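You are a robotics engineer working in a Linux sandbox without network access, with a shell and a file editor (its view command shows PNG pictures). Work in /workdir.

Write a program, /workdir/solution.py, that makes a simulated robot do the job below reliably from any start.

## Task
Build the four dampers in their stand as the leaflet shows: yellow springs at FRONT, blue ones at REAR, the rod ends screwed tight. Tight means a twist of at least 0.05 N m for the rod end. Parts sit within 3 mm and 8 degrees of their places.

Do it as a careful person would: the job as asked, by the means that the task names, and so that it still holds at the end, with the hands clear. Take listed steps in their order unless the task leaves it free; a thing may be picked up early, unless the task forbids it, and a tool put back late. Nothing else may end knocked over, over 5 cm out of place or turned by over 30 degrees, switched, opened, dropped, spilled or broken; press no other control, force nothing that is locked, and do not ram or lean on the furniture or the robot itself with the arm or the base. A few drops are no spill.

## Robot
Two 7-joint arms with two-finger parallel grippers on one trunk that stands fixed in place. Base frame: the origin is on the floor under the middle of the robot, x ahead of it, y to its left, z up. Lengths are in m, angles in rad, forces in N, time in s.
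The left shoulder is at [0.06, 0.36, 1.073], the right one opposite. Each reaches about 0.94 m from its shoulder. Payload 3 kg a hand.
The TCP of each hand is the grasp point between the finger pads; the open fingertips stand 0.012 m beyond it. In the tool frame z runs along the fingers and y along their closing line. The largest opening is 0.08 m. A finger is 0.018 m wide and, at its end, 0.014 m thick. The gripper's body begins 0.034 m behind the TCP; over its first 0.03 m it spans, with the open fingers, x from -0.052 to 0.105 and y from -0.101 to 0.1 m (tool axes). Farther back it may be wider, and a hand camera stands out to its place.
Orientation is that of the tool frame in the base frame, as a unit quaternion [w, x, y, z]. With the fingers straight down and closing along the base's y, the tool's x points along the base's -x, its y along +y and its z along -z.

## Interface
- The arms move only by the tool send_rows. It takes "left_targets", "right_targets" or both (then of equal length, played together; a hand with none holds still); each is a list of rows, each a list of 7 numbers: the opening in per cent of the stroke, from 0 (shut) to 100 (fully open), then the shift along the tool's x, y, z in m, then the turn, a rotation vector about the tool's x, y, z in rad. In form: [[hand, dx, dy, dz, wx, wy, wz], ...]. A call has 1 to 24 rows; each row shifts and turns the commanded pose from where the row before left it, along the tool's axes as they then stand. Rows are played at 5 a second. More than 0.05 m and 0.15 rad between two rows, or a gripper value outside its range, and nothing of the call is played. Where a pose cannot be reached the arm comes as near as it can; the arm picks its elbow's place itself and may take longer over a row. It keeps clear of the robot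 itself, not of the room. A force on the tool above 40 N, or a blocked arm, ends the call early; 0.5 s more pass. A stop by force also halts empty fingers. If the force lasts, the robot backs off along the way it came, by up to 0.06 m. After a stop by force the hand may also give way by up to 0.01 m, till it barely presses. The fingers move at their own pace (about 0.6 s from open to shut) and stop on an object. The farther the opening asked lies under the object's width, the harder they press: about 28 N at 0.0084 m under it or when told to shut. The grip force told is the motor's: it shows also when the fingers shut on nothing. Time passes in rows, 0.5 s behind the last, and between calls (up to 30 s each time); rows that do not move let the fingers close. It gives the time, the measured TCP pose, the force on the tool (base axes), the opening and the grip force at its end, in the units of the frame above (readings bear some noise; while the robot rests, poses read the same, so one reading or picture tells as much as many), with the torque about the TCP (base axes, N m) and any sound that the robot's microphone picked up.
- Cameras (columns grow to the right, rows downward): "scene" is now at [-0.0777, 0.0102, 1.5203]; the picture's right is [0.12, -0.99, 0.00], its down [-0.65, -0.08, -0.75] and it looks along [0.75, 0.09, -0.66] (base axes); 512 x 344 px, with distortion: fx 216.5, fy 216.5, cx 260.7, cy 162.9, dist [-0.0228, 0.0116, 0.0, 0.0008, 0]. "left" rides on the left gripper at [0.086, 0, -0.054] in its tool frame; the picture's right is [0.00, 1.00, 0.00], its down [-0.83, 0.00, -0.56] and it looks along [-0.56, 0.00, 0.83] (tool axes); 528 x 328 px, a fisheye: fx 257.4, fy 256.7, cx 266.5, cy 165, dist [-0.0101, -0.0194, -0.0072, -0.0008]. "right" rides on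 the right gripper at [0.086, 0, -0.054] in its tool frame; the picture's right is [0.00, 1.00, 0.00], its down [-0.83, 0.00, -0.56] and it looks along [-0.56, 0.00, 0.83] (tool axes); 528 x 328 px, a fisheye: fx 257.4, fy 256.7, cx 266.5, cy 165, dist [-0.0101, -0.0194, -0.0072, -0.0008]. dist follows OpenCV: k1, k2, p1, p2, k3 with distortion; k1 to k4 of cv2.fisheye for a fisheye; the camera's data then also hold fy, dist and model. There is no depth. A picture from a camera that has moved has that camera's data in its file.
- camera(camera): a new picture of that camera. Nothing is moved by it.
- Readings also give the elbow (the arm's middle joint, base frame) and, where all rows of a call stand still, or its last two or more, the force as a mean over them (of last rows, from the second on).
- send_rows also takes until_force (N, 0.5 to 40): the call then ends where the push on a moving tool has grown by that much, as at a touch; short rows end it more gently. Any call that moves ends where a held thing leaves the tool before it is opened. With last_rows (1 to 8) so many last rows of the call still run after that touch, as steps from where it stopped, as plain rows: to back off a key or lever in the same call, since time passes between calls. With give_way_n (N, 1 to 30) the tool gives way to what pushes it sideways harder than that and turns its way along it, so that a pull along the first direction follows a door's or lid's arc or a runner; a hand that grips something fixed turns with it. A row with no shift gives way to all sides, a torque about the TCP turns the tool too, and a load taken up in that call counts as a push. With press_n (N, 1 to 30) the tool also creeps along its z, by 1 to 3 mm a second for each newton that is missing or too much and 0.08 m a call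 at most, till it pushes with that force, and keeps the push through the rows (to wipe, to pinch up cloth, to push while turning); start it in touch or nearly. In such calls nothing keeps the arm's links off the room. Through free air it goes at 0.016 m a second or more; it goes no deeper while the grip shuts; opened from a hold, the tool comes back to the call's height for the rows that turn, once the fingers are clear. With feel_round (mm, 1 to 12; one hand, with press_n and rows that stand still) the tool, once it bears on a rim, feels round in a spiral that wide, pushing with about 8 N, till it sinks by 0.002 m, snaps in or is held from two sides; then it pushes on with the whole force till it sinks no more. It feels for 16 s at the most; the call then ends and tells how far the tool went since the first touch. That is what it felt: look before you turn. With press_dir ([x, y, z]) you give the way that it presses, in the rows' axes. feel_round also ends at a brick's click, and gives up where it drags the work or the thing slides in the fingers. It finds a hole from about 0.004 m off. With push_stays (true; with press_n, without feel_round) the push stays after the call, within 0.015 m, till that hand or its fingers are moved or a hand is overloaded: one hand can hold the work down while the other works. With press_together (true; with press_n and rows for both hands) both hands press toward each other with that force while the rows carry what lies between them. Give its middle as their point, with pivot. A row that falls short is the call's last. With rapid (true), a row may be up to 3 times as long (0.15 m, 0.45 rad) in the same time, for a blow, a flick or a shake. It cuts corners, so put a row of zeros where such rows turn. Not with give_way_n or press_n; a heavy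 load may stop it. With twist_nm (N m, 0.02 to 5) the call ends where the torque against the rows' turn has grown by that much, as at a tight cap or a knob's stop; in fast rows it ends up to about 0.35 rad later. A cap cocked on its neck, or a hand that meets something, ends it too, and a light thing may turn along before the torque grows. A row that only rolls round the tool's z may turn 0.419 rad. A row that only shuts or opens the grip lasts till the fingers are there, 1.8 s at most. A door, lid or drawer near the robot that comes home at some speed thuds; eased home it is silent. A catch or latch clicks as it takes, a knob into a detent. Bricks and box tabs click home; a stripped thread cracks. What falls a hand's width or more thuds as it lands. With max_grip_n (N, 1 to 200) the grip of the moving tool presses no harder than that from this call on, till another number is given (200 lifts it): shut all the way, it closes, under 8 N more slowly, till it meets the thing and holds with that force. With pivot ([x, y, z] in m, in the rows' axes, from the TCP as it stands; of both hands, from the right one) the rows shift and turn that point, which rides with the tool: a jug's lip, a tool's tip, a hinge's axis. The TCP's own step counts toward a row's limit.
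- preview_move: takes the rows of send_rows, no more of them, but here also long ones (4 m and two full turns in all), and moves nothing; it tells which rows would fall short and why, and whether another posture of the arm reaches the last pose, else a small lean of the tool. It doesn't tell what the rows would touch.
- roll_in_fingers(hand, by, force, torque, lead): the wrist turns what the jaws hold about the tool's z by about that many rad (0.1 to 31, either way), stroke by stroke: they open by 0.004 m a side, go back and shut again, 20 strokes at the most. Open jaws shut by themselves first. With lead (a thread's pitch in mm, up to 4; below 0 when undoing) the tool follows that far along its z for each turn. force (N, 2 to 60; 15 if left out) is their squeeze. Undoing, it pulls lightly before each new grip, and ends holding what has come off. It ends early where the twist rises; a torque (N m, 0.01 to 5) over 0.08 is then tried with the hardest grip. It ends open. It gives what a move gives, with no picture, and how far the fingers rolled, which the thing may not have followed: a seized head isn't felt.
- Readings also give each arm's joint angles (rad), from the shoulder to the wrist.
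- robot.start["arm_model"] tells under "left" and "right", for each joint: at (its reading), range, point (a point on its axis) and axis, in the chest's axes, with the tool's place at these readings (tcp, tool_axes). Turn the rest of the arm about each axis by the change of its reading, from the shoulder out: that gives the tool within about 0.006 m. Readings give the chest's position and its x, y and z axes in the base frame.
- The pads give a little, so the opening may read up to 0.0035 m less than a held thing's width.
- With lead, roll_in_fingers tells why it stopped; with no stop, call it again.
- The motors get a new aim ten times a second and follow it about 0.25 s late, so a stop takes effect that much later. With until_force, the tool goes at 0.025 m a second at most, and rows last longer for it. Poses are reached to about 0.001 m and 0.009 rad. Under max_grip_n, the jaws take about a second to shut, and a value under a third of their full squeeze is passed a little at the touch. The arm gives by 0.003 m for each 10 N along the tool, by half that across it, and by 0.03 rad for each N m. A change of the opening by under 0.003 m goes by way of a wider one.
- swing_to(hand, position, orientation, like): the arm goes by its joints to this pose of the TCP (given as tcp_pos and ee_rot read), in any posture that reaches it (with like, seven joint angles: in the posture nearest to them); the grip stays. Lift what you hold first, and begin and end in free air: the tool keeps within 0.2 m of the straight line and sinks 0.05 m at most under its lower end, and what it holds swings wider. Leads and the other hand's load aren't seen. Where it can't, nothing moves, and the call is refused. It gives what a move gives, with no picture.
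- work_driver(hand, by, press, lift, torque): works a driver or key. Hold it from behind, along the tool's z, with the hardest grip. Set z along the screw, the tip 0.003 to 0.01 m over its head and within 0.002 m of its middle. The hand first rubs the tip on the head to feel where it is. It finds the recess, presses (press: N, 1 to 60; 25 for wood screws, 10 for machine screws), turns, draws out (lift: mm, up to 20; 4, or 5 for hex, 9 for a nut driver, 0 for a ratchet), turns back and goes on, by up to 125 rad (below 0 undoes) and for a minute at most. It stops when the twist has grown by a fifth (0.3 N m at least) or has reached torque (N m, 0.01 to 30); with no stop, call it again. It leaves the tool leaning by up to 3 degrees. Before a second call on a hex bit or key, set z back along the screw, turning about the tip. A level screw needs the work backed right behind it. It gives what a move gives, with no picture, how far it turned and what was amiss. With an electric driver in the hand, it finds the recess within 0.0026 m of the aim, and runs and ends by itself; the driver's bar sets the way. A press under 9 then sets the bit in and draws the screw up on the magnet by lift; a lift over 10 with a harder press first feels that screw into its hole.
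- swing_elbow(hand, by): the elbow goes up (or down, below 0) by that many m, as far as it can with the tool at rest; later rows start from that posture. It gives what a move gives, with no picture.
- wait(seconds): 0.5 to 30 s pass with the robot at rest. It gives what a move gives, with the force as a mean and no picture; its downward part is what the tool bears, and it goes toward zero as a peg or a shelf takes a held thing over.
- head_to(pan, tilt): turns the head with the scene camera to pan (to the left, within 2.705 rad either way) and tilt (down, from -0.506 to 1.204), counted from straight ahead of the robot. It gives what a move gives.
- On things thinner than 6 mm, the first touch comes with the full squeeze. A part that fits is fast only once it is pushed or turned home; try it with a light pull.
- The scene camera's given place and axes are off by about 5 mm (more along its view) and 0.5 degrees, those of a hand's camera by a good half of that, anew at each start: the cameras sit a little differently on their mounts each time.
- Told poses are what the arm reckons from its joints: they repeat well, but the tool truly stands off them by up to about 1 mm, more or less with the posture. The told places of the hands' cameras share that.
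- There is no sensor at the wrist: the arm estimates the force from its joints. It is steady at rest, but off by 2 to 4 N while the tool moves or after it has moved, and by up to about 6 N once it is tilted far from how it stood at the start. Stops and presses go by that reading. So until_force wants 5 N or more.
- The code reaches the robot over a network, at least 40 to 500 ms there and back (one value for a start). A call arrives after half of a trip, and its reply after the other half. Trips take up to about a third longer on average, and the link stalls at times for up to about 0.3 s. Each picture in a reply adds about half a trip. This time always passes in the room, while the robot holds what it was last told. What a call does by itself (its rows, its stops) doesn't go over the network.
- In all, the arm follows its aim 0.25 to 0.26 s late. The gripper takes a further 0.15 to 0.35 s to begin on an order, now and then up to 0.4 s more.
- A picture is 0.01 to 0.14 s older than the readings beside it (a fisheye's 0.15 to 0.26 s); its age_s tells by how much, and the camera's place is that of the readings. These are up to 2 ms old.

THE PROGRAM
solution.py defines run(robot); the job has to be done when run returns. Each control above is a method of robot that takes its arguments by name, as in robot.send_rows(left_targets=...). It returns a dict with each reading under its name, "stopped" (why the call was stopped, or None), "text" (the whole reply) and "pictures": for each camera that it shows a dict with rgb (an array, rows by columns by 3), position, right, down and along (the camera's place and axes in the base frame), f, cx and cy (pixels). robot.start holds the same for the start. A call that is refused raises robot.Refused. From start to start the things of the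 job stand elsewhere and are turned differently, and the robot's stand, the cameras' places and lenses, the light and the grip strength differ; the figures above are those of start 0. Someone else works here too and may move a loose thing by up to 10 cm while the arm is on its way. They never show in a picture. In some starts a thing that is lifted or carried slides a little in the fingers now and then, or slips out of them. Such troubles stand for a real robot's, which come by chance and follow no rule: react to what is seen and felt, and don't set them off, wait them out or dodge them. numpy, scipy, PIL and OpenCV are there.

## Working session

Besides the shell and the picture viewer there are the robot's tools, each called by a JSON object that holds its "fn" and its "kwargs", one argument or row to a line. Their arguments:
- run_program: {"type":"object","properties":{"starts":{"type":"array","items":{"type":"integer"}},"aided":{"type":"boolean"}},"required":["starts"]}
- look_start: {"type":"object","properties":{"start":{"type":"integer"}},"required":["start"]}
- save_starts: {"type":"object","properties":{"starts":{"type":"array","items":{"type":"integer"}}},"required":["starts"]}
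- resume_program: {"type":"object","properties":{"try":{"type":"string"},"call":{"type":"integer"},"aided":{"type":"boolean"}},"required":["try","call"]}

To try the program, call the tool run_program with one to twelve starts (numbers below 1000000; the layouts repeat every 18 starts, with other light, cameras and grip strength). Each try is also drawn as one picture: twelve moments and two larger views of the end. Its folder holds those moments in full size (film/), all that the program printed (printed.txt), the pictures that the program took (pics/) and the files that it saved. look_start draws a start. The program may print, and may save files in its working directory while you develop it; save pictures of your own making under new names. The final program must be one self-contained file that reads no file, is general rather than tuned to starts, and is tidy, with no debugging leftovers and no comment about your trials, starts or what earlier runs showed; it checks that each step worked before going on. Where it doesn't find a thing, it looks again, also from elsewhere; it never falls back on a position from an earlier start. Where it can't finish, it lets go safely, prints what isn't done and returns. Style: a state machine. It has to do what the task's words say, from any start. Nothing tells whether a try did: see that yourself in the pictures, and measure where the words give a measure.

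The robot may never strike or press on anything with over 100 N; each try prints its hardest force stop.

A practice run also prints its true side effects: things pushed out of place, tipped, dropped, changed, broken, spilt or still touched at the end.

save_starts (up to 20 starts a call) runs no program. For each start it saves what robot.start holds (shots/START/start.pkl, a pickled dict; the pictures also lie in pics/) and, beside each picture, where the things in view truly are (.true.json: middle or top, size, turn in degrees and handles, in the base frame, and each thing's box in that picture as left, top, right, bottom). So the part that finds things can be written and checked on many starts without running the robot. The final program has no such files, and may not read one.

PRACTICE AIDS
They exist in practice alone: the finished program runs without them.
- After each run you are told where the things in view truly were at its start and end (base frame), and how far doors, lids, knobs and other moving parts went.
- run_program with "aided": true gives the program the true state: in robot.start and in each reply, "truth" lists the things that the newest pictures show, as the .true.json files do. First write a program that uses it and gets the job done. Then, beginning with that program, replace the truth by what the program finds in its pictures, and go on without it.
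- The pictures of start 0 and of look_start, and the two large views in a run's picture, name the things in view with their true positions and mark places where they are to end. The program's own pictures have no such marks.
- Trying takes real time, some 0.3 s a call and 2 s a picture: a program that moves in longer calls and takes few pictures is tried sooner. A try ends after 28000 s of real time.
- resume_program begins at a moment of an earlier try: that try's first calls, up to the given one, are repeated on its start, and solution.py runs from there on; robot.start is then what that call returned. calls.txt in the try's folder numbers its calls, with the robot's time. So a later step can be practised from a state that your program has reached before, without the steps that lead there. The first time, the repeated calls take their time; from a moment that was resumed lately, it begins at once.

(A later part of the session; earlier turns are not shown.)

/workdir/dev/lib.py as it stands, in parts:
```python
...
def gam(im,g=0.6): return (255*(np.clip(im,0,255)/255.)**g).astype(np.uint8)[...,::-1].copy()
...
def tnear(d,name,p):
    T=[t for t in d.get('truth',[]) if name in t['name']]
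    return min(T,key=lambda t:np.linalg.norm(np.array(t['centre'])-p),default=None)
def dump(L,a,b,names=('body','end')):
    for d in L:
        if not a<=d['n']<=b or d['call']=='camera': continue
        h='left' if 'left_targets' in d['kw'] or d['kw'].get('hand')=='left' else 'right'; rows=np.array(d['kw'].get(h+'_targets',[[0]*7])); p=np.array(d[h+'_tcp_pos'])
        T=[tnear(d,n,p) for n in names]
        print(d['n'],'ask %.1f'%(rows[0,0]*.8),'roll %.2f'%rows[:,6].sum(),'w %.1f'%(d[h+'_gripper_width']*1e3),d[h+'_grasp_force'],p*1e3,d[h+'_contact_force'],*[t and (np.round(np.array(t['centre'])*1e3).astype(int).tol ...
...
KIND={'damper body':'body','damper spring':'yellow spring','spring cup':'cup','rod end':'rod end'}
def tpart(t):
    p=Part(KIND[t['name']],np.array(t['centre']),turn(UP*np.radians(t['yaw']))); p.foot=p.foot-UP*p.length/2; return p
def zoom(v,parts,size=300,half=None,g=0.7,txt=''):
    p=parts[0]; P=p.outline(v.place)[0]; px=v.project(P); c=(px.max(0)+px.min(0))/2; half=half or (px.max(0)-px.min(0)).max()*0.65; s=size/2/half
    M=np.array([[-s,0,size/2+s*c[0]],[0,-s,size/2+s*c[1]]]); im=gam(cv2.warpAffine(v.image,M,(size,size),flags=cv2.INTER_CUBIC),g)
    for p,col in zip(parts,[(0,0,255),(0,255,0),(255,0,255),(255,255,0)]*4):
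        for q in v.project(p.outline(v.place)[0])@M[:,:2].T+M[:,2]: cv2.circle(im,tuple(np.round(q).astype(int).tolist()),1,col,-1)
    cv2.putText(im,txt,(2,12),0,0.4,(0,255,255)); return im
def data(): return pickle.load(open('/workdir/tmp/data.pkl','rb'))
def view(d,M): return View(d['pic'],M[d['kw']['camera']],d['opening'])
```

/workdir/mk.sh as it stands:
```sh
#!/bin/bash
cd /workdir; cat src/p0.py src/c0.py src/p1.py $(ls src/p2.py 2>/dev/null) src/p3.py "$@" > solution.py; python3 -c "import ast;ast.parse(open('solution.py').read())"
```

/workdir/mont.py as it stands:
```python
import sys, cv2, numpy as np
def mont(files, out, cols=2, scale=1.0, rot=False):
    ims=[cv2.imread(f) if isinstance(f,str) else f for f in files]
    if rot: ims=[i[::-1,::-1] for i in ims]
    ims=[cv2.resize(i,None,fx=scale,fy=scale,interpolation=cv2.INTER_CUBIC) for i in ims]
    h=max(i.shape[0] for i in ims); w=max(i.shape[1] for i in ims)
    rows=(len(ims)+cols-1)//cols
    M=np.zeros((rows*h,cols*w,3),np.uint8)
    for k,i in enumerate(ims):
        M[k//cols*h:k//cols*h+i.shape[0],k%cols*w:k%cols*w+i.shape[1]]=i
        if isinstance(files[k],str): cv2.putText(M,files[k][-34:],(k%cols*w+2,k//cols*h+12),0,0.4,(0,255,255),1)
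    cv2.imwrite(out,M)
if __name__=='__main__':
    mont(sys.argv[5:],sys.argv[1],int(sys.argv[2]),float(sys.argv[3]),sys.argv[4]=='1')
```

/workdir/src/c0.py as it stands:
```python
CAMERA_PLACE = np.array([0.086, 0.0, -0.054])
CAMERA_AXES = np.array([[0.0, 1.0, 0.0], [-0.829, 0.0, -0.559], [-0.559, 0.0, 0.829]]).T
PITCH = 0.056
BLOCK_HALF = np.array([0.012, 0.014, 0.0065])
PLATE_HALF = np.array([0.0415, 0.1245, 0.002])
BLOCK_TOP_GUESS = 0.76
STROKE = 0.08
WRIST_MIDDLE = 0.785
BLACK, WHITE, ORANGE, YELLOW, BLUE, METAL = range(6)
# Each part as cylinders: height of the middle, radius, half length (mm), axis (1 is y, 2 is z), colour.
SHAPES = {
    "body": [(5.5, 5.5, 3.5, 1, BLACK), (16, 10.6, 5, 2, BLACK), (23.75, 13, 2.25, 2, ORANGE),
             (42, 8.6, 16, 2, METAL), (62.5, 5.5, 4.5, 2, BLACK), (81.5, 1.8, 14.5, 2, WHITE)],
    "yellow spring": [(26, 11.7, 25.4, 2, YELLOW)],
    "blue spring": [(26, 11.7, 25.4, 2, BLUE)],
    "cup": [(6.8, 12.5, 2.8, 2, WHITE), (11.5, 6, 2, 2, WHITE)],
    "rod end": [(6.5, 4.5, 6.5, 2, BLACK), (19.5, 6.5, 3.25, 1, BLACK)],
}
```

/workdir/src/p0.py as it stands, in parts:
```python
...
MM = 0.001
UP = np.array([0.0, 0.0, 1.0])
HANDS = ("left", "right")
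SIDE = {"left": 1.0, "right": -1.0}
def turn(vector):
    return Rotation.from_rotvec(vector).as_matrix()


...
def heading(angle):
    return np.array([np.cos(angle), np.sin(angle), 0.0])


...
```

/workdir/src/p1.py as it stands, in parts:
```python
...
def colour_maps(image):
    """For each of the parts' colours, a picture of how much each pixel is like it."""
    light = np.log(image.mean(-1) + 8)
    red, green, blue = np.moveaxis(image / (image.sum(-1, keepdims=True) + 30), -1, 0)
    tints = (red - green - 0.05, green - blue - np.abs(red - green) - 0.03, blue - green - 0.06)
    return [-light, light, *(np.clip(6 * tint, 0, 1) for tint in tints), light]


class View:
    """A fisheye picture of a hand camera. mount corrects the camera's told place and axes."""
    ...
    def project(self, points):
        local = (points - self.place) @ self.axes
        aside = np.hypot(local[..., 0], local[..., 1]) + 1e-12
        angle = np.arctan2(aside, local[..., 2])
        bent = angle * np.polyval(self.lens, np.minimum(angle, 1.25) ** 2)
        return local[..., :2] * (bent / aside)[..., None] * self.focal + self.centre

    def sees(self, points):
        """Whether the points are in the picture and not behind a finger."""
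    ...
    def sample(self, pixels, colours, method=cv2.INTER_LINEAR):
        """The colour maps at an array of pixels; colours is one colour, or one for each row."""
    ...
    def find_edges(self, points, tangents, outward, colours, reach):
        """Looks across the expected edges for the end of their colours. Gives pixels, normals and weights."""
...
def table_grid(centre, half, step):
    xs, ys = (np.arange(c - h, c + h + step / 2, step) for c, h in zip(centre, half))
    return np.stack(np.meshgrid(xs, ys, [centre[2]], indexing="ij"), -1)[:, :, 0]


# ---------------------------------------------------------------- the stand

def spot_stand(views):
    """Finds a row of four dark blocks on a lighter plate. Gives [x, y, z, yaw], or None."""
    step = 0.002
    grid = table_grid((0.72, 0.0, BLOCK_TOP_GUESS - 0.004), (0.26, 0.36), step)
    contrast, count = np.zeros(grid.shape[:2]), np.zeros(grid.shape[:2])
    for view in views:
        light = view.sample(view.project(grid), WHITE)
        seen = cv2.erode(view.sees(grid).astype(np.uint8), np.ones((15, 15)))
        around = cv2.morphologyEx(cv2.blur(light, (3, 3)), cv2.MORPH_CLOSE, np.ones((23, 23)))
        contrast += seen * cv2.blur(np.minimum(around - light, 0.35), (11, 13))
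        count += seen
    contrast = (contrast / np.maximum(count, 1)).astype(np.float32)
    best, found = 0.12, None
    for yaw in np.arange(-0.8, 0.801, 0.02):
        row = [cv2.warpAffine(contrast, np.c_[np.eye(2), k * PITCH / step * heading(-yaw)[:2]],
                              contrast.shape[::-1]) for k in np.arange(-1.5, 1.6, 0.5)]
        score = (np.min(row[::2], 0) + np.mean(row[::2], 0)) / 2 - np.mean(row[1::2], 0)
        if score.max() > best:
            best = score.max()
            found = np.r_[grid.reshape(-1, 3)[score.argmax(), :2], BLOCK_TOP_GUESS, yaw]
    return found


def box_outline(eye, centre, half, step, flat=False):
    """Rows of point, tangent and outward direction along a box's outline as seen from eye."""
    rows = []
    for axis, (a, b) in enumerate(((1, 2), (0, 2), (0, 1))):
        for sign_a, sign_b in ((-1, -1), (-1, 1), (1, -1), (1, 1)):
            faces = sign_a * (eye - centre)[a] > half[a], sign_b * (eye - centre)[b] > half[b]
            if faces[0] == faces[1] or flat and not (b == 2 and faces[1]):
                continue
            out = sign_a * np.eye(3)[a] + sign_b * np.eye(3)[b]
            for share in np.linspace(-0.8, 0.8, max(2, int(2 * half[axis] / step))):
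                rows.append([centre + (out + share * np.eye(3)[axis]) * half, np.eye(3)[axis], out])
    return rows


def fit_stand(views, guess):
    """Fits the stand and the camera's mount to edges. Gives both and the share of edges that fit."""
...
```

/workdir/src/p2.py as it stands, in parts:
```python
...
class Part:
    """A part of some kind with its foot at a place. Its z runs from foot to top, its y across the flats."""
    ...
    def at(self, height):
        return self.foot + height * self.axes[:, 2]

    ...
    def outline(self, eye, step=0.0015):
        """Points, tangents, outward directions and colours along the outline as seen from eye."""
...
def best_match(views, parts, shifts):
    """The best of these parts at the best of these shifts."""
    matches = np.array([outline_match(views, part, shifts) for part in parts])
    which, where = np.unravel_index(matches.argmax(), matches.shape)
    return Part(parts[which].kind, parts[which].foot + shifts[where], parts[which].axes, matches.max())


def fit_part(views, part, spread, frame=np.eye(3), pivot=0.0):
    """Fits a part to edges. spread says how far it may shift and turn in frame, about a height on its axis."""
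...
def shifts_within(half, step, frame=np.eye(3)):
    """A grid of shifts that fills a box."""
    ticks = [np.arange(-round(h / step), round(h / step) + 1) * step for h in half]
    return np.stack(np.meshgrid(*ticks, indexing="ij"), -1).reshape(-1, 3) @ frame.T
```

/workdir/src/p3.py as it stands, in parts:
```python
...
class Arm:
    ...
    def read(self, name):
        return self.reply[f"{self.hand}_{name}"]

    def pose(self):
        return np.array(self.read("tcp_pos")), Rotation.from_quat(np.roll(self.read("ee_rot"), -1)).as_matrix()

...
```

View /workdir/tmp/a.png

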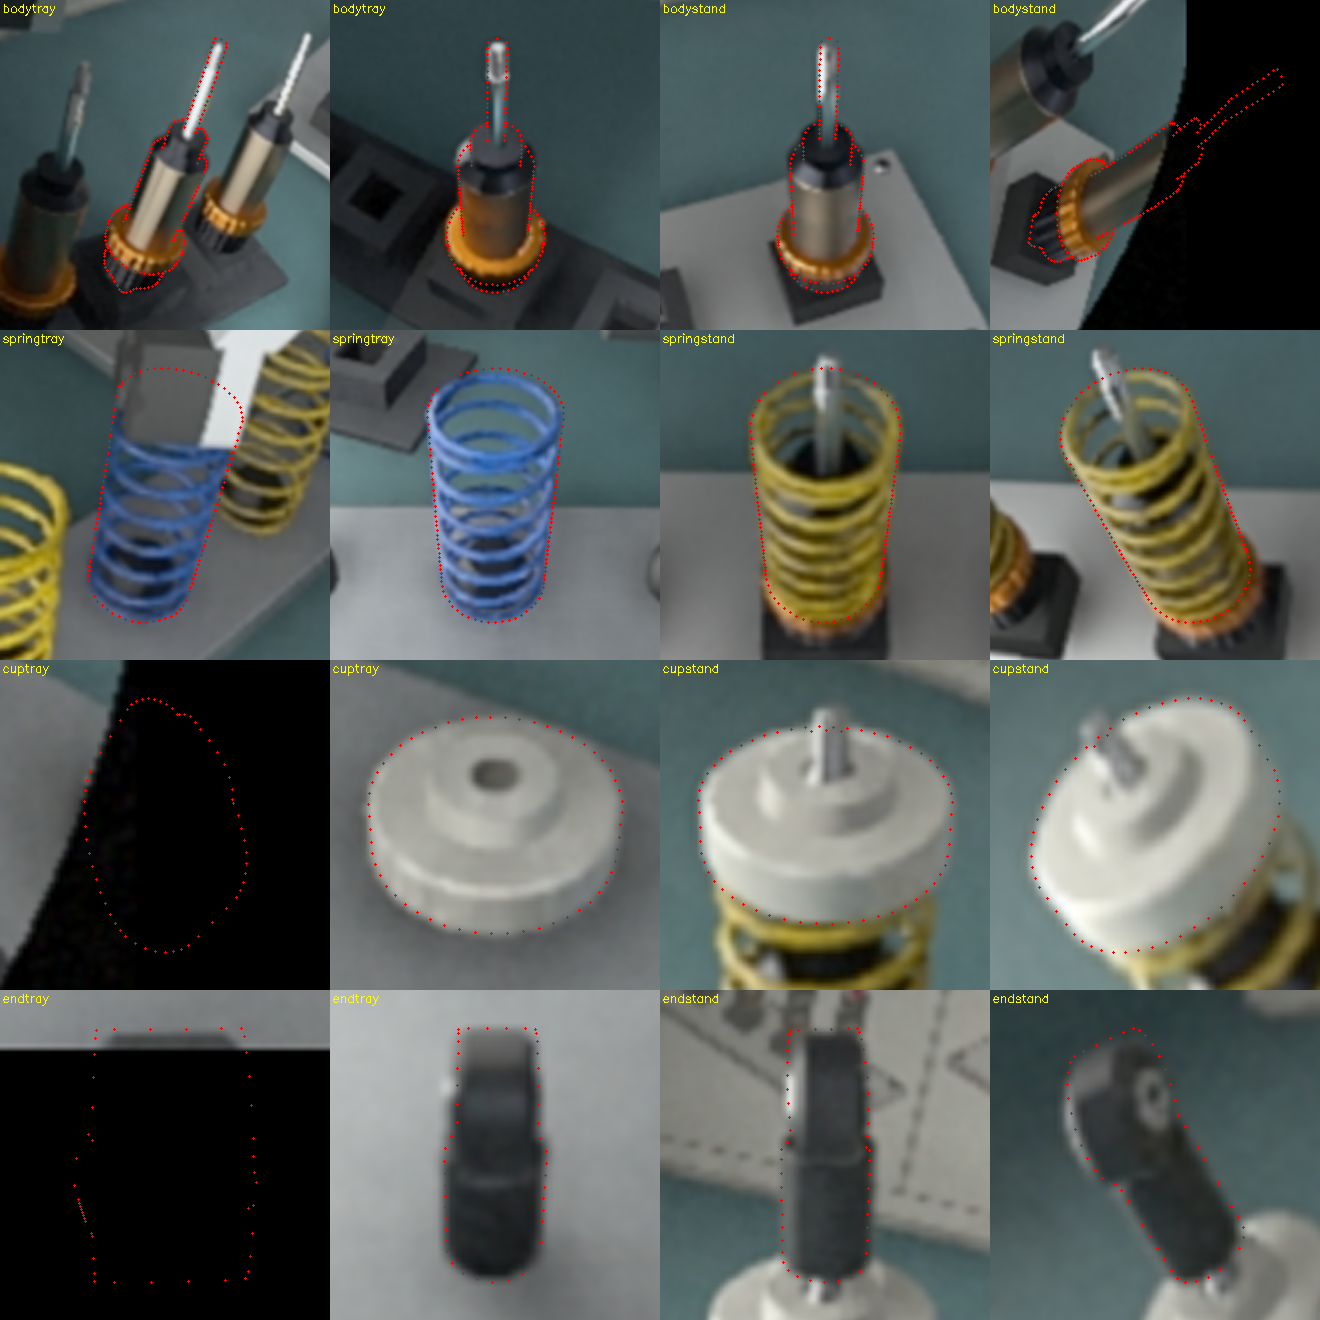

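```bash
cd /workdir && cat > dev/v3.py <<'E'
exec(open('/workdir/dev/lib.py').read())
D=data(); NM={'spring':'damper spring'}
Z={'body':(0.745,0.749),'cup':(0.752,0.826),'end':(0.752,0.843),'spring':(0.752,0.778)}
for kind in sys.argv[1:]:
  I=[]
  for w,where in enumerate(('tray','stand')):
    for r,(P,M) in D.items():
        if r[:3]=='024' and r[-1] in '12': continue
        tag='grasp %s 3'%kind if where=='tray' else 'release %s 0'%kind
        if kind=='body': tag='grasp body 0' if where=='tray' else 'release body 3'
        if kind=='spring': tag='grasp spring 2' if where=='tray' else 'release spring 1'
        d=[d for d in P if d['tag']==tag][0]; h=d['kw']['camera']; t=tnear(d,NM.get(kind,kind),d['last'][h+'_tcp_pos']); p=tpart(t); c=np.array(t['centre'])
        ds=[e for e in P if e['kw']['camera']==h and kind in e['tag'] and tnear(e,t['name'],c) and np.linalg.norm(tnear(e,t['name'],c)['centre']-c)<0.0011 and np.linalg.norm(e['pic']['position']-c)<0.19 and not e['tag'].startswith(('insert',))]
        V=[view(e,M) for e in ds]; V=[v for v in V if v.sees(c[None])[0]]
        if len(V)<2: continue
        q=best_match(V,[Part(n,p.foot,p.axes) for n in ([p.kind] if kind!='spring' else ['yellow spring','blue spring'])],shifts_within((0.003,0.003,0.002),0.0007))
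        q=fit_part(V,q,np.array([0.003,0.003,0.003,0.003,0.003,0.1])); q.foot[2]=Z[kind][w]
        I.append((q,V[:3]))
  name=KIND[t['name']]; S=np.array(SHAPES[name],float)
  def cost(S):
    c=[]
    for q,V in I:
        q.shape=S*[MM,MM,MM,1,1]
        for v in V:
            o=q.outline(v.place); px,n,w=v.find_edges(*o,4); d=((px-v.project(o[0]))*n).sum(1); c.append([(w*np.log1p((d/0.7)**2)).sum(),w.sum()])
    c=np.sum(c,0); return c[0]/c[1]
  best=cost(S); print(kind,len(I),best)
  for st in (1,0.5,0.25):
    for i in range(len(S)):
        for dv in ([0.5,0,0.5],[0.5,0,-0.5],[0,0.4,0]) if S[i,3]==2 else ([1,0,0],[0,0.5,0],[0,0,0.4]):
            for sg in (1,-1):
                for rep in range(3):
                    T=S.copy(); T[i,:3]+=sg*st*np.array(dv); c=cost(T)
                    if c<best-1e-3: best,S=c,T
                    else: break
  print(best,'\n',S[:,:3].tolist())
E
(python3 dev/v3.py body spring > tmp/o1 & python3 dev/v3.py cup end > tmp/o2; wait); cat tmp/o1 tmp/o2; grep -h -A12 '"spring cup"' shots/1/pics/*right.true.json | tr -d ' \n' | cut -c1-300
```

```text
body 18 1.491857936530966
1.1136282895676652 
 [[6.5, 5.5, 4.3], [16.25, 10.6, 4.25], [25.5, 12.5, 2.5], [43.625, 8.6, 17.625], [63.0, 5.3, 6.0], [81.375, 1.8, 14.125]]
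spring 18 0.7123957601882276
0.5709384331700903 
 [[27.0, 11.799999999999999, 25.15]]
cup 18 1.5182312402701141
0.9507778709161863 
 [[8.05, 12.5, 3.05], [11.75, 5.8, 2.25]]
end 18 1.057685775886186
0.912321336196878 
 [[7.25, 4.4, 6.75], [19.25, 6.0, 3.05]]
{"time_s":0.0,"things":[{"name":"damperbody","centre":[0.837,0.321,0.793],"size":[0.026,0.026,0.097],"yaw":-98.0,"tilt":0,"foot_top_z":[0.745,0.842],"box":[493,182,518,220]},{"name":"damperspring","centre":[0.734,0.309,0.778],"size":[0.024,0.024,0.052],"yaw":-126.0,"tilt":0,"foot_top_z":[0.752,0.804
```

```bash
cd /workdir && python3 - <<'E'
exec(open('dev/lib.py').read())
from collections import Counter
D=data(); C=Counter()
for r,(P,M) in D.items():
    for d in P:
        for t in d['truth']:
            if t['tilt']==0: C[(t['name'],tuple(t['size']),tuple(t['foot_top_z']))]+=1
for k,v in C.most_common(12): print(k,v)
E
```

```text
('rod end', (0.013, 0.01, 0.026), (0.752, 0.777)) 3515
('damper body', (0.026, 0.026, 0.097), (0.749, 0.846)) 3067
('spring cup', (0.025, 0.025, 0.013), (0.752, 0.765)) 2835
('damper spring', (0.024, 0.024, 0.052), (0.778, 0.83)) 2055
('damper spring', (0.024, 0.024, 0.052), (0.752, 0.804)) 2043
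('spring cup', (0.025, 0.025, 0.013), (0.826, 0.839)) 1269
('damper body', (0.026, 0.026, 0.097), (0.745, 0.842)) 1261
('rod end', (0.013, 0.01, 0.026), (0.843, 0.869)) 474
('damper spring', (0.024, 0.024, 0.052), (0.76, 0.812)) 121
('spring block', (0.19, 0.048, 0.022), (0.74, 0.762)) 115
('damper nest', (0.19, 0.052, 0.016), (0.74, 0.756)) 83
('spring cup', (0.025, 0.025, 0.013), (0.808, 0.821)) 81
```

```bash
cd /workdir && python3 - <<'E'
s=open('src/c0.py').read()
a=s.index('SHAPES = {')
s=s[:a]+'''SHAPES = {
    "body": [(25.2, 12.6, 2.5, 2, ORANGE), (5.5, 5.5, 3.5, 1, BLACK), (16, 10.6, 4.7, 2, BLACK),
             (44, 8.6, 16.5, 2, METAL), (64.3, 5.4, 3.9, 2, BLACK), (82, 1.8, 14, 2, WHITE)],
    "yellow spring": [(26, 11.8, 25.2, 2, YELLOW)],
    "blue spring": [(26, 11.8, 25.2, 2, BLUE)],
    "cup": [(7.45, 12.5, 3.05, 2, WHITE), (11.7, 5.8, 1.5, 2, WHITE)],
    "rod end": [(6.7, 4.4, 6.7, 2, BLACK), (18.9, 6.1, 3.05, 1, BLACK)],
}


'''
open('src/c0.py','w').write(s)
s=open('src/p1.py').read()
a=s.index('def spot_stand'); b=s.index('def box_outline')
s=s[:a]+'''def blobs(views, grid, colour, size):
    """Where on a level grid the views agree on a patch of this colour, about size wide."""
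    cells = round(size / GRID_STEP) | 1
    around = cv2.getStructuringElement(cv2.MORPH_ELLIPSE, (2 * cells + 1,) * 2)
    total, count = np.zeros(grid.shape[:2], np.float32), np.zeros(grid.shape[:2], np.float32)
    for view in views:
        likeness = cv2.blur(view.sample(view.project(grid), colour), (2, 2))
        seen = cv2.erode(view.sees(grid).astype(np.uint8), np.ones((cells, cells)))
        standing_out = np.minimum(cv2.morphologyEx(likeness, cv2.MORPH_TOPHAT, around) / 0.4, 1)
        total += seen * cv2.GaussianBlur(standing_out, (0, 0), cells / 3)
        count += seen
    return total / np.maximum(count, 1.3)


# ---------------------------------------------------------------- the stand

def spot_stand(views):
    """Finds a row of four dark blocks on a lighter plate. Gives [x, y, z, yaw], or None."""
    grid = table_grid((0.72, 0.0, BLOCK_TOP_GUESS - 0.004), (0.26, 0.36), GRID_STEP)
    dark = blobs(views, grid, BLACK, 0.022)
    best, found = 0.2, None
    for yaw in np.arange(-0.8, 0.801, 0.02):
        row = np.array([cv2.warpAffine(dark, np.c_[np.eye(2), k * PITCH / GRID_STEP * heading(-yaw)[:2]],
                                       dark.shape[::-1]) for k in np.arange(-2, 2.1, 0.5)])
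        score = (row[1::2] - np.maximum(row[:-1:2], row[2::2])).min(0)
        if score.max() > best:
            best = score.max()
            found = np.r_[grid.reshape(-1, 3)[score.argmax(), :2], BLOCK_TOP_GUESS, yaw]
    return found


'''+s[b:]
s=s.replace('''# ---------------------------------------------------------------- the stand

def blobs''','def blobs')
open('src/p1.py','w').write(s)
s=open('src/c0.py').read(); open('src/c0.py','w').write('GRID_STEP = 0.002\n'+s)
E
cat >> src/p2.py <<'E'
def spot_parts(views, poses, centre, half, most):
    """Searches a patch of table for parts that rest like one of the poses. Gives them, the clearest first."""
    height, radius, _, _, colour = poses[0].shape[0]
    grid = table_grid(np.r_[centre[:2], poses[0].at(height)[2]], half, GRID_STEP)
    strength = blobs(views, grid, int(colour), max(2 * radius, 0.013))
    found = []
    while len(found) < most and strength.max() > 0.08:
        spot = grid.reshape(-1, 3)[strength.argmax()]
        strength[np.linalg.norm(grid - spot, axis=-1) < 0.022] = 0
        guesses = [Part(pose.kind, spot - height * pose.axes[:, 2], pose.axes) for pose in poses]
        guess = best_match(views, guesses, shifts_within((0.012, 0.012, 0), 0.0012))
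        found.append(fit_part(views, guess, np.array([0.003, 0.003, 0.0007, 0.005, 0.005, 0.15])))
    found.sort(key=lambda part: -part.match)
    return [part for k, part in enumerate(found)
            if all(np.linalg.norm(part.at(height) - other.at(height)) > 0.018 for other in found[:k])]


E
cat > dev/v4.py <<'E'
exec(open('/workdir/dev/lib.py').read())
D=data()
for r,(P,M) in D.items():
    if r[:3]=='024' and r[-1] in '12': continue
    for h in HANDS:
        ds=[d for d in P if d['tag']=='survey' and d['kw']['camera']==h]
        V=[View(d['pic'],np.zeros(6),d['opening']) for d in ds]; s=spot_stand(V)
        S,M[h],q=fit_stand([View(d['pic'],np.zeros(6),d['opening']) for d in P if d['tag']=='stand' and d['kw']['camera']==h],s)
        print(r,h,s[[0,1,3]]*1e3,S*1e3,'%.2f'%q,end=' ')
        V=[view(d,M) for d in ds]; T=[t for d in ds for t in d['truth'] if t['name'] in KIND]
        for kind in (('body','yellow spring','blue spring') if h=='left' else ('cup','rod end')):
            z=0.745 if kind=='body' else 0.752; t0=time.time()
            F=spot_parts(V,[Part(kind,UP*z,turn(UP*y)) for y in (np.arange(6)*np.pi/6 if kind=='rod end' else [0])],(0.73,0.2*SIDE[h]),(0.23,0.32),8)
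            o=[]
            for f in F:
                e=min(np.linalg.norm((t['centre']-f.foot)[:2]) for t in T if t['name'][-3:]==kind[-3:])
                o.append('%.0f(%.1f)'%(f.match*100,e*1e3) if e<0.005 else 'x%.0f'%(f.match*100))
            print('|',kind[:4],*o[:4 if 'spring' in kind else 6],end=' ')
        print()
for r in ('024_start1','024_start2'): D[r][1].update(D['022_'+r[4:]][1])
pickle.dump(D,open('tmp/data.pkl','wb'))
E
time python3 dev/v4.py
```

```text
022_start1 left [752.  36.   0.] [765.27  34.17 760.02   1.43] 0.65 | body 91(1.4) 85(0.7) 78(0.4) 69(0.5) x27 | yell 96(0.5) 89(0.6) x17 | blue 100(1.1) 92(0.6) x33 x23 
022_start1 right [754.  34.   0.] [764.79  34.93 760.15   2.7 ] 0.70 | cup x60 x45 x44 x42 x41 x37 | rod  98(0.1) 94(0.7) x50 x48 x47 x46 
022_start2 left [756.  38.   0.] [764.88  34.14 759.94   4.37] 0.76 | body 81(1.0) 78(1.7) 77(1.4) 74(0.9) | yell 91(1.6) 87(0.8) | blue 97(0.9) 95(0.6) 
022_start2 right [770.  34.   0.] [765.18  35.17 760.05  -5.74] 0.59 | cup 98(1.4) x54 x42 x40 x38 x32 | rod  x63 x60 x57 x56 x55 x49 
023_start3 left [768.  40. -20.] [764.3   34.83 759.85  -0.62] 0.72 | body 93(1.5) 90(2.1) 78(1.3) 74(1.8) | yell 100(1.8) 98(1.7) | blue 99(1.3) 95(1.3) x29 
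023_start3 right [762.  26.  20.] [765.2   34.33 759.86  -3.91] 0.53 | cup x64 x62 x58 x53 x42 x41 | rod  98(1.6) 94(1.9) x60 x58 x52 x51 
023_start4 left [768.  34.   0.] [764.04  34.3  760.     1.16] 0.69 | body 83(2.8) 79(1.9) 78(1.8) 76(2.3) | yell 99(1.5) 94(1.8) | blue 96(1.9) 96(2.0) 
023_start4 right [756.  40.   0.] [764.68  35.38 760.16  -3.43] 0.69 | cup 98(1.1) 90(1.7) x52 x42 x41 x36 | rod  x66 x59 x58 x53 x52 x49 
023_start5 left [758.  34.   0.] [765.8   34.94 759.92   1.1 ] 0.48 | body 84(2.1) 83(1.7) 83(1.8) 81(2.2) x33 | yell 97(0.8) 96(1.1) | blue 98(1.1) 93(1.2) 
023_start5 right [754.  26.   0.] [765.23  33.97 760.1   -0.71] 0.74 | cup x54 x42 x39 x39 x37 x32 | rod  x58 x55 x55 x53 x50 x43 
023_start6 left [770.  40.   0.] [766.05  35.06 759.9    6.64] 0.58 | body 81(1.5) 80(1.0) 79(1.7) 79(1.3) | yell 98(2.5) 95(1.6) | blue 98(1.6) 93(0.4) x22 
023_start6 right [756.  30.   0.] [764.89  34.83 760.19   2.81] 0.72 | cup 96(0.5) x50 x42 x40 x39 x28 | rod  98(0.9) 93(0.9) x58 x54 x43 x42 
023_start7 left [772.  38.   0.] [765.78  35.25 760.07   4.85] 0.75 | body 87(1.2) 86(0.9) 85(1.5) 83(1.9) x37 x28 | yell 99(0.2) 82(1.4) | blue 100(0.6) 88(0.7) 
023_start7 right [756.  32.   0.] [764.48  36.01 760.05  -1.28] 0.76 | cup 97(2.1) 95(2.0) x60 x42 x37 x34 | rod  x98 x63 x62 x60 x58 x51 
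023_start8 left [768.  44.   0.] [766.42  35.   760.01  -1.43] 0.54 | body 91(0.3) 89(1.1) 86(0.5) 84(0.6) | yell 93(0.9) 84(0.7) | blue 96(0.4) 76(0.8) 
023_start8 right [758.  36.   0.] [765.05  34.26 759.97   0.2 ] 0.51 | cup x51 x45 x44 x44 x43 x35 | rod  100(2.3) 99(1.8) 99(1.6) 97(2.0) x59 x59 
024_start9 left [764.  40.   0.] [765.61  34.45 759.78  -4.03] 0.72 | body 95(1.1) 76(1.8) 75(0.3) 70(0.7) | yell 100(0.8) 98(0.4) x29 x28 | blue 97(0.6) 97(0.5) 
024_start9 right [758.  40.   0.] [765.02  34.31 760.16   0.05] 0.65 | cup 99(0.6) x63 x42 x41 x30 x24 | rod  93(1.0) 87(1.3) x64 x55 x55 x50 
real	0m27.393s
user	0m31.677s
sys	0m1.132s
```

```bash
cd /workdir && sed -i 's/light = np.log(image.mean(-1) + 8)/light = image.mean(-1) \/ (image.mean() + 10)/' src/p1.py && python3 - <<'E'
exec(open('dev/lib.py').read())
D=data(); ims=[]
for r in ('023_start5','022_start1'):
    P,M=D[r]; h='right'
    V=[view(d,M) for d in P if d['tag']=='survey' and d['kw']['camera']==h]
    grid=table_grid((0.73,-0.2,0.759),(0.23,0.32),GRID_STEP)
    for v in V: ims.append(gam(cv2.remap(v.image,v.project(grid).astype(np.float32),None,1)*(0.3+0.7*v.sees(grid))[...,None])[::-1,::-1].copy())
    for c,s in((WHITE,0.025),(BLACK,0.013)): ims.append(np.repeat((blobs(V,grid,c,s)*255).astype(np.uint8)[::-1,::-1,None],3,2))
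mont(ims,'tmp/a.png',5,1.2)
E
```

```text
(no output)
```

View /workdir/tmp/a.png

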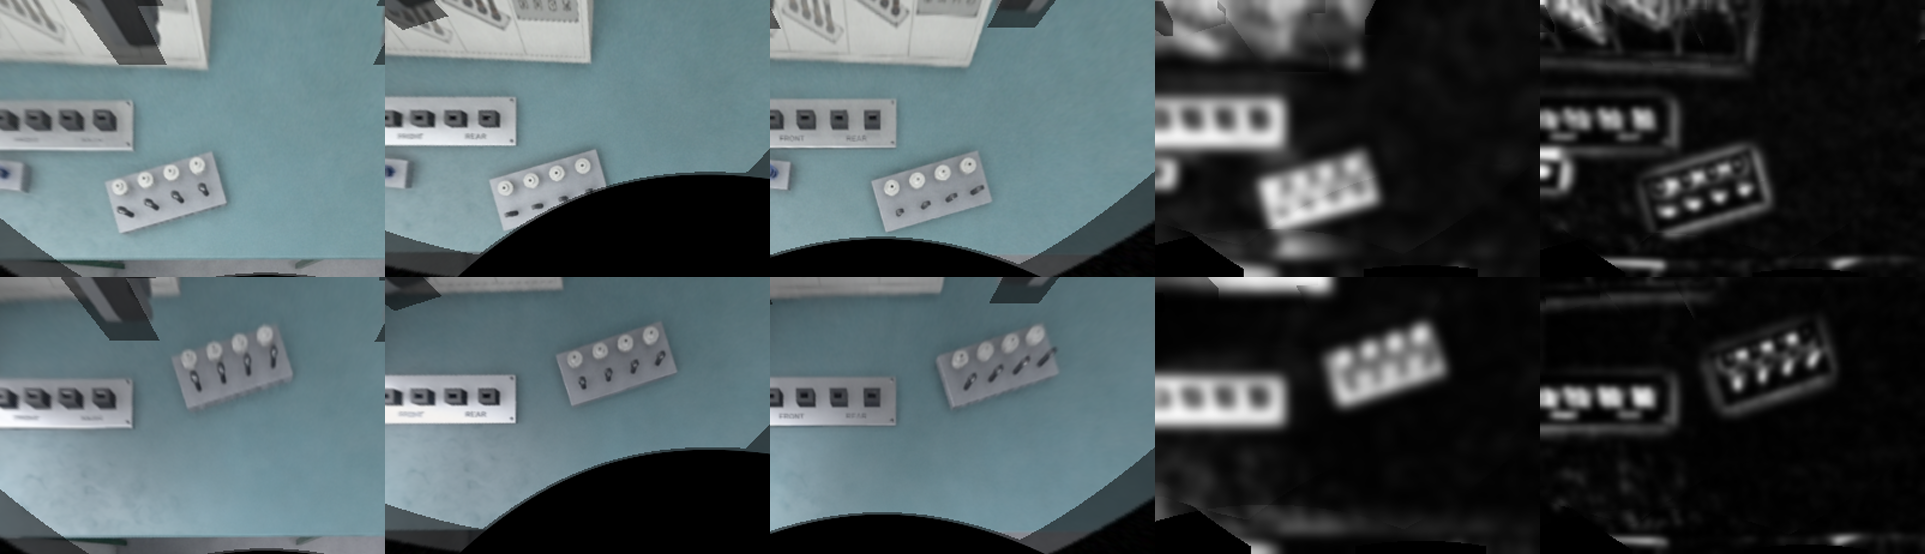

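```bash
cd /workdir && python3 - <<'E'
s=open('src/p2.py').read()
s=s[:s.index('def spot_parts')]+'''def spot_parts(views, poses, centre, half):
    """Searches a patch of table for parts that rest like one of the poses. Gives them, the clearest first."""
    height, radius, _, _, colour = poses[0].shape[0]
    grid = table_grid(np.r_[centre[:2], poses[0].at(height)[2]], half, GRID_STEP)
    strength = cv2.dilate(blobs(views, grid, int(colour), max(2 * radius, 0.013)), np.ones((TILE, TILE)))
    tiles = (slice(TILE // 2, None, TILE),) * 2
    found = []
    for spot in grid[tiles][strength[tiles] > 0.15]:
        guesses = [Part(pose.kind, spot - height * pose.axes[:, 2], pose.axes) for pose in poses]
        guess = best_match(views, guesses, shifts_within(np.array([1, 1, 0]) * TILE * GRID_STEP / 2, 0.0013))
        if guess.match > 0.5:
            found.append(fit_part(views, guess, np.array([0.003, 0.003, 0.0007, 0.005, 0.005, 0.3]), pivot=height))
    found.sort(key=lambda part: -part.match)
    return [part for k, part in enumerate(found)
            if all(np.linalg.norm(part.at(height) - other.at(height)) > 0.02 for other in found[:k])]


'''
open('src/p2.py','w').write(s)
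s=open('src/c0.py').read(); open('src/c0.py','w').write('TILE = 13\n'+s)
s=open('dev/v4.py').read()
s=s.replace("(0.23,0.32),8)","(0.23,0.32))").replace("np.arange(6)*np.pi/6","np.arange(3)*np.pi/3").replace("s[[0,1,3]]*1e3,","")
open('dev/v4.py','w').write(s)
E
time python3 dev/v4.py; python3 dev/v1.py
```

```text
022_start1 left [765.02  34.12 760.06   1.64] 0.95 | body 78(1.1) 76(0.6) 73(0.2) 64(0.7) | yell 96(0.6) 88(0.9) | blue 100(1.6) 92(1.2) 
022_start1 right [764.83  34.93 760.36   2.7 ] 0.97 | cup 100(0.9) 100(1.0) 98(0.6) 98(0.8) x73 x68 | rod  96(0.3) 95(0.4) 94(0.2) 93(0.2) x92 x89 
022_start2 left [764.71  34.03 759.96   1.37] 0.92 | body 71(1.0) 67(1.4) 65(1.6) 64(1.1) | yell 91(1.6) 87(0.8) | blue 98(0.7) 95(0.5) 
022_start2 right [765.06  34.91 760.19  -5.25] 0.81 | cup 100(0.7) 100(1.0) 99(0.8) 96(0.3) x66 x64 | rod  96(1.0) 93(0.6) x89 89(3.5) x85 84(1.4) 
023_start3 left [764.14  34.86 759.95  -2.32] 0.99 | body 78(0.8) 76(1.1) 73(1.3) 69(1.0) | yell 100(1.2) 98(1.3) | blue 100(0.9) 95(1.1) 
023_start3 right [765.01  34.45 760.07   1.08] 0.89 | cup 100(0.8) 100(0.9) 100(0.6) 99(0.2) x68 x60 | rod  99(0.9) 98(0.4) 97(0.7) 95(0.3) x88 x87 
023_start4 left [763.95  34.26 759.98   1.57] 0.87 | body 74(1.8) 72(2.6) 71(2.1) 67(1.8) | yell 99(0.9) 93(1.4) | blue 97(1.5) 96(1.6) 
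023_start4 right [764.64  35.36 760.19  -2.08] 0.88 | cup 99(0.9) 98(1.1) 98(1.3) 93(1.4) x63 x61 | rod  97(0.6) 94(0.4) x93 x86 x84 x83 
023_start5 left [765.43  35.07 760.05   0.97] 0.85 | body 75(0.9) 74(1.1) 73(0.7) 73(1.1) | yell 97(0.2) 96(0.4) | blue 98(0.8) 93(0.4) 
023_start5 right [765.18  34.1  760.19   1.01] 0.94 | cup 99(0.7) 98(0.2) 98(0.3) 93(0.7) x59 x59 | rod  100(0.1) 99(0.6) 99(0.4) 98(0.7) x86 x86 
023_start6 left [765.69  34.98 759.95   4.11] 0.90 | body 78(0.2) 76(0.5) 74(0.3) 70(0.9) | yell 97(0.8) 95(1.0) | blue 98(0.4) 94(1.0) 
023_start6 right [764.91  34.83 760.25   2.41] 0.94 | cup 100(1.4) 100(1.4) 100(1.4) 97(0.6) x72 x65 | rod  99(1.1) 95(0.8) 95(0.8) 93(1.2) x86 x83 
023_start7 left [765.68  35.17 760.09   1.61] 0.88 | body 83(0.3) 83(0.5) 82(0.5) 81(1.1) | yell 99(0.3) 82(0.8) | blue 100(0.9) 88(0.6) 
023_start7 right [764.36  35.92 760.05   1.08] 0.89 | cup 99(1.3) 99(1.1) 99(1.6) 98(1.5) x70 x62 | rod  x95 90(0.7) x86 86(0.5) x85 84(0.1) 
023_start8 left [765.91  34.78 760.05  -1.28] 0.91 | body 80(0.8) 78(0.6) 78(1.8) 74(0.5) | yell 93(0.8) 84(0.2) | blue 97(0.6) 77(1.3) 
023_start8 right [764.77  34.43 760.14   0.8 ] 0.83 | cup 100(1.1) 100(0.4) 99(1.2) 99(0.8) x67 x66 | rod  100(1.1) 99(0.8) 98(0.6) 97(0.9) x90 x88 
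024_start9 left [765.45  34.41 759.74  -2.19] 0.92 | body 77(1.2) 67(0.5) 65(1.3) 63(0.7) | yell 100(1.3) 98(1.0) | blue 97(1.0) 97(1.3) 
024_start9 right [764.85  34.36 760.23   0.83] 0.87 | cup 99(1.3) 99(0.9) 99(0.8) 98(0.6) x70 x63 | rod  x91 87(1.1) 86(0.1) x85 x83 81(1.5) 
body ('hover',) 44 mean [-0.17 -0.05  0.03 -0.07  0.77] sd [0.91 0.71 0.01 0.49 0.06] max [1.89 1.7  0.05 2.15] minmatch 0.60
body ('grasp',) 44 mean [ 0.37 -0.14  0.07  0.92  0.71] sd [0.99 0.64 0.04 4.83 0.07] max [ 2.6   1.79  0.14 11.38] minmatch 0.55
body ('hover', 'grasp') 44 mean [ 0.09 -0.13  0.1  -1.21  0.73] sd [0.93 0.67 0.04 6.95 0.05] max [ 2.19  1.5   0.19 12.32] minmatch 0.59
body ('release',) 42 mean [-0.35 -0.04  0.02 -0.01  0.64] sd [1.17 0.73 0.01 0.12 0.04] max [2.9  2.76 0.03 0.45] minmatch 0.55
spring ('hover',) 44 mean [-0.02  0.21 -0.06  1.02  0.98] sd [0.86 0.72 0.03 3.21 0.06] max [2.03 1.98 0.13 7.03] minmatch 0.62
spring ('grasp',) 44 mean [ 0.46  0.17 -0.08  0.4   0.96] sd [0.81 0.79 0.09 3.59 0.08] max [2.74 2.45 0.22 9.13] minmatch 0.48
spring ('hover', 'grasp') 44 mean [ 0.15  0.18 -0.07  0.65  0.97] sd [0.81 0.66 0.09 4.16 0.06] max [ 2.03  1.72  0.24 11.06] minmatch 0.58
spring ('release',) 41 mean [-0.28 -0.03 -0.03  0.57  1.  ] sd [0.83 0.51 0.04 2.56 0.01] max [2.28 1.11 0.1  8.5 ] minmatch 0.97
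cup ('hover',) 44 mean [ 0.47  0.   -0.02 -0.    0.95] sd [0.67 0.64 0.04 0.25 0.04] max [2.57 1.9  0.13 1.23] minmatch 0.83
cup ('grasp',) 44 mean [ 1.35  0.11  0.02 -0.01  0.74] sd [1.15 0.72 0.04 0.16 0.2 ] max [4.95 1.44 0.12 0.96] minmatch 0.20
cup ('hover', 'grasp') 44 mean [ 0.52  0.04  0.06 -0.06  0.81] sd [0.68 0.62 0.08 0.43 0.12] max [2.67 1.75 0.29 1.76] minmatch 0.49
cup ('release',) 42 mean [ 0.13  0.39 -0.01 -0.09  0.97] sd [0.62 0.69 0.03 0.35 0.07] max [1.7  1.82 0.06 1.83] minmatch 0.63
end ('hover',) 44 mean [ 0.01 -0.33  0.02 -0.33  0.94] sd [0.41 0.69 0.01 3.94 0.06] max [1.11 1.86 0.04 6.54] minmatch 0.78
end ('grasp',) 44 mean [ 0.07 -0.78  0.03  0.96  0.85] sd [0.97 1.74 0.03 5.18 0.14] max [4.54 6.99 0.09 8.86] minmatch 0.47
end ('hover', 'grasp') 44 mean [-0.01 -0.35  0.06  0.2   0.89] sd [0.39 0.76 0.04 5.28 0.08] max [0.89 1.96 0.18 8.4 ] minmatch 0.62
end ('release',) 42 mean [0.47 0.26 0.02 1.69 0.9 ] sd [0.77 0.58 0.01 1.75 0.08] max [2.1  1.7  0.04 5.83] minmatch 0.67
63
real	0m50.481s
user	0m55.164s
sys	0m0.624s
```

```bash
cd /workdir && cat > dev/v5.py <<'E'
exec(open('/workdir/dev/lib.py').read())
D=data(); ims=[]
for r in ('022_start1','023_start4','023_start7','024_start9'):
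    P,M=D[r]; h='right'; kind='rod end'
    ds=[d for d in P if d['tag']=='survey' and d['kw']['camera']==h]
    V=[view(d,M) for d in ds]; T=[t for d in ds for t in d['truth'] if t['name']==kind]
    F=spot_parts(V,[Part(kind,UP*0.752,turn(UP*y)) for y in np.arange(3)*np.pi/3],(0.73,0.2*SIDE[h]),(0.23,0.32))
    for f in F[:8]:
        e=min(np.linalg.norm((t['centre']-f.foot)[:2]) for t in T); W=[v for v in V if v.sees(f.at(0.013)[None])[0]] or V
        ims.append(zoom(W[-1],[f],180,half=25,txt='%s %.2f n%d %s'%('ok' if e<0.005 else 'X',f.match,len(W),f.foot[:2])))
mont(ims,'tmp/a.png',8)
E
python3 dev/v5.py
```

```text
(no output)
```

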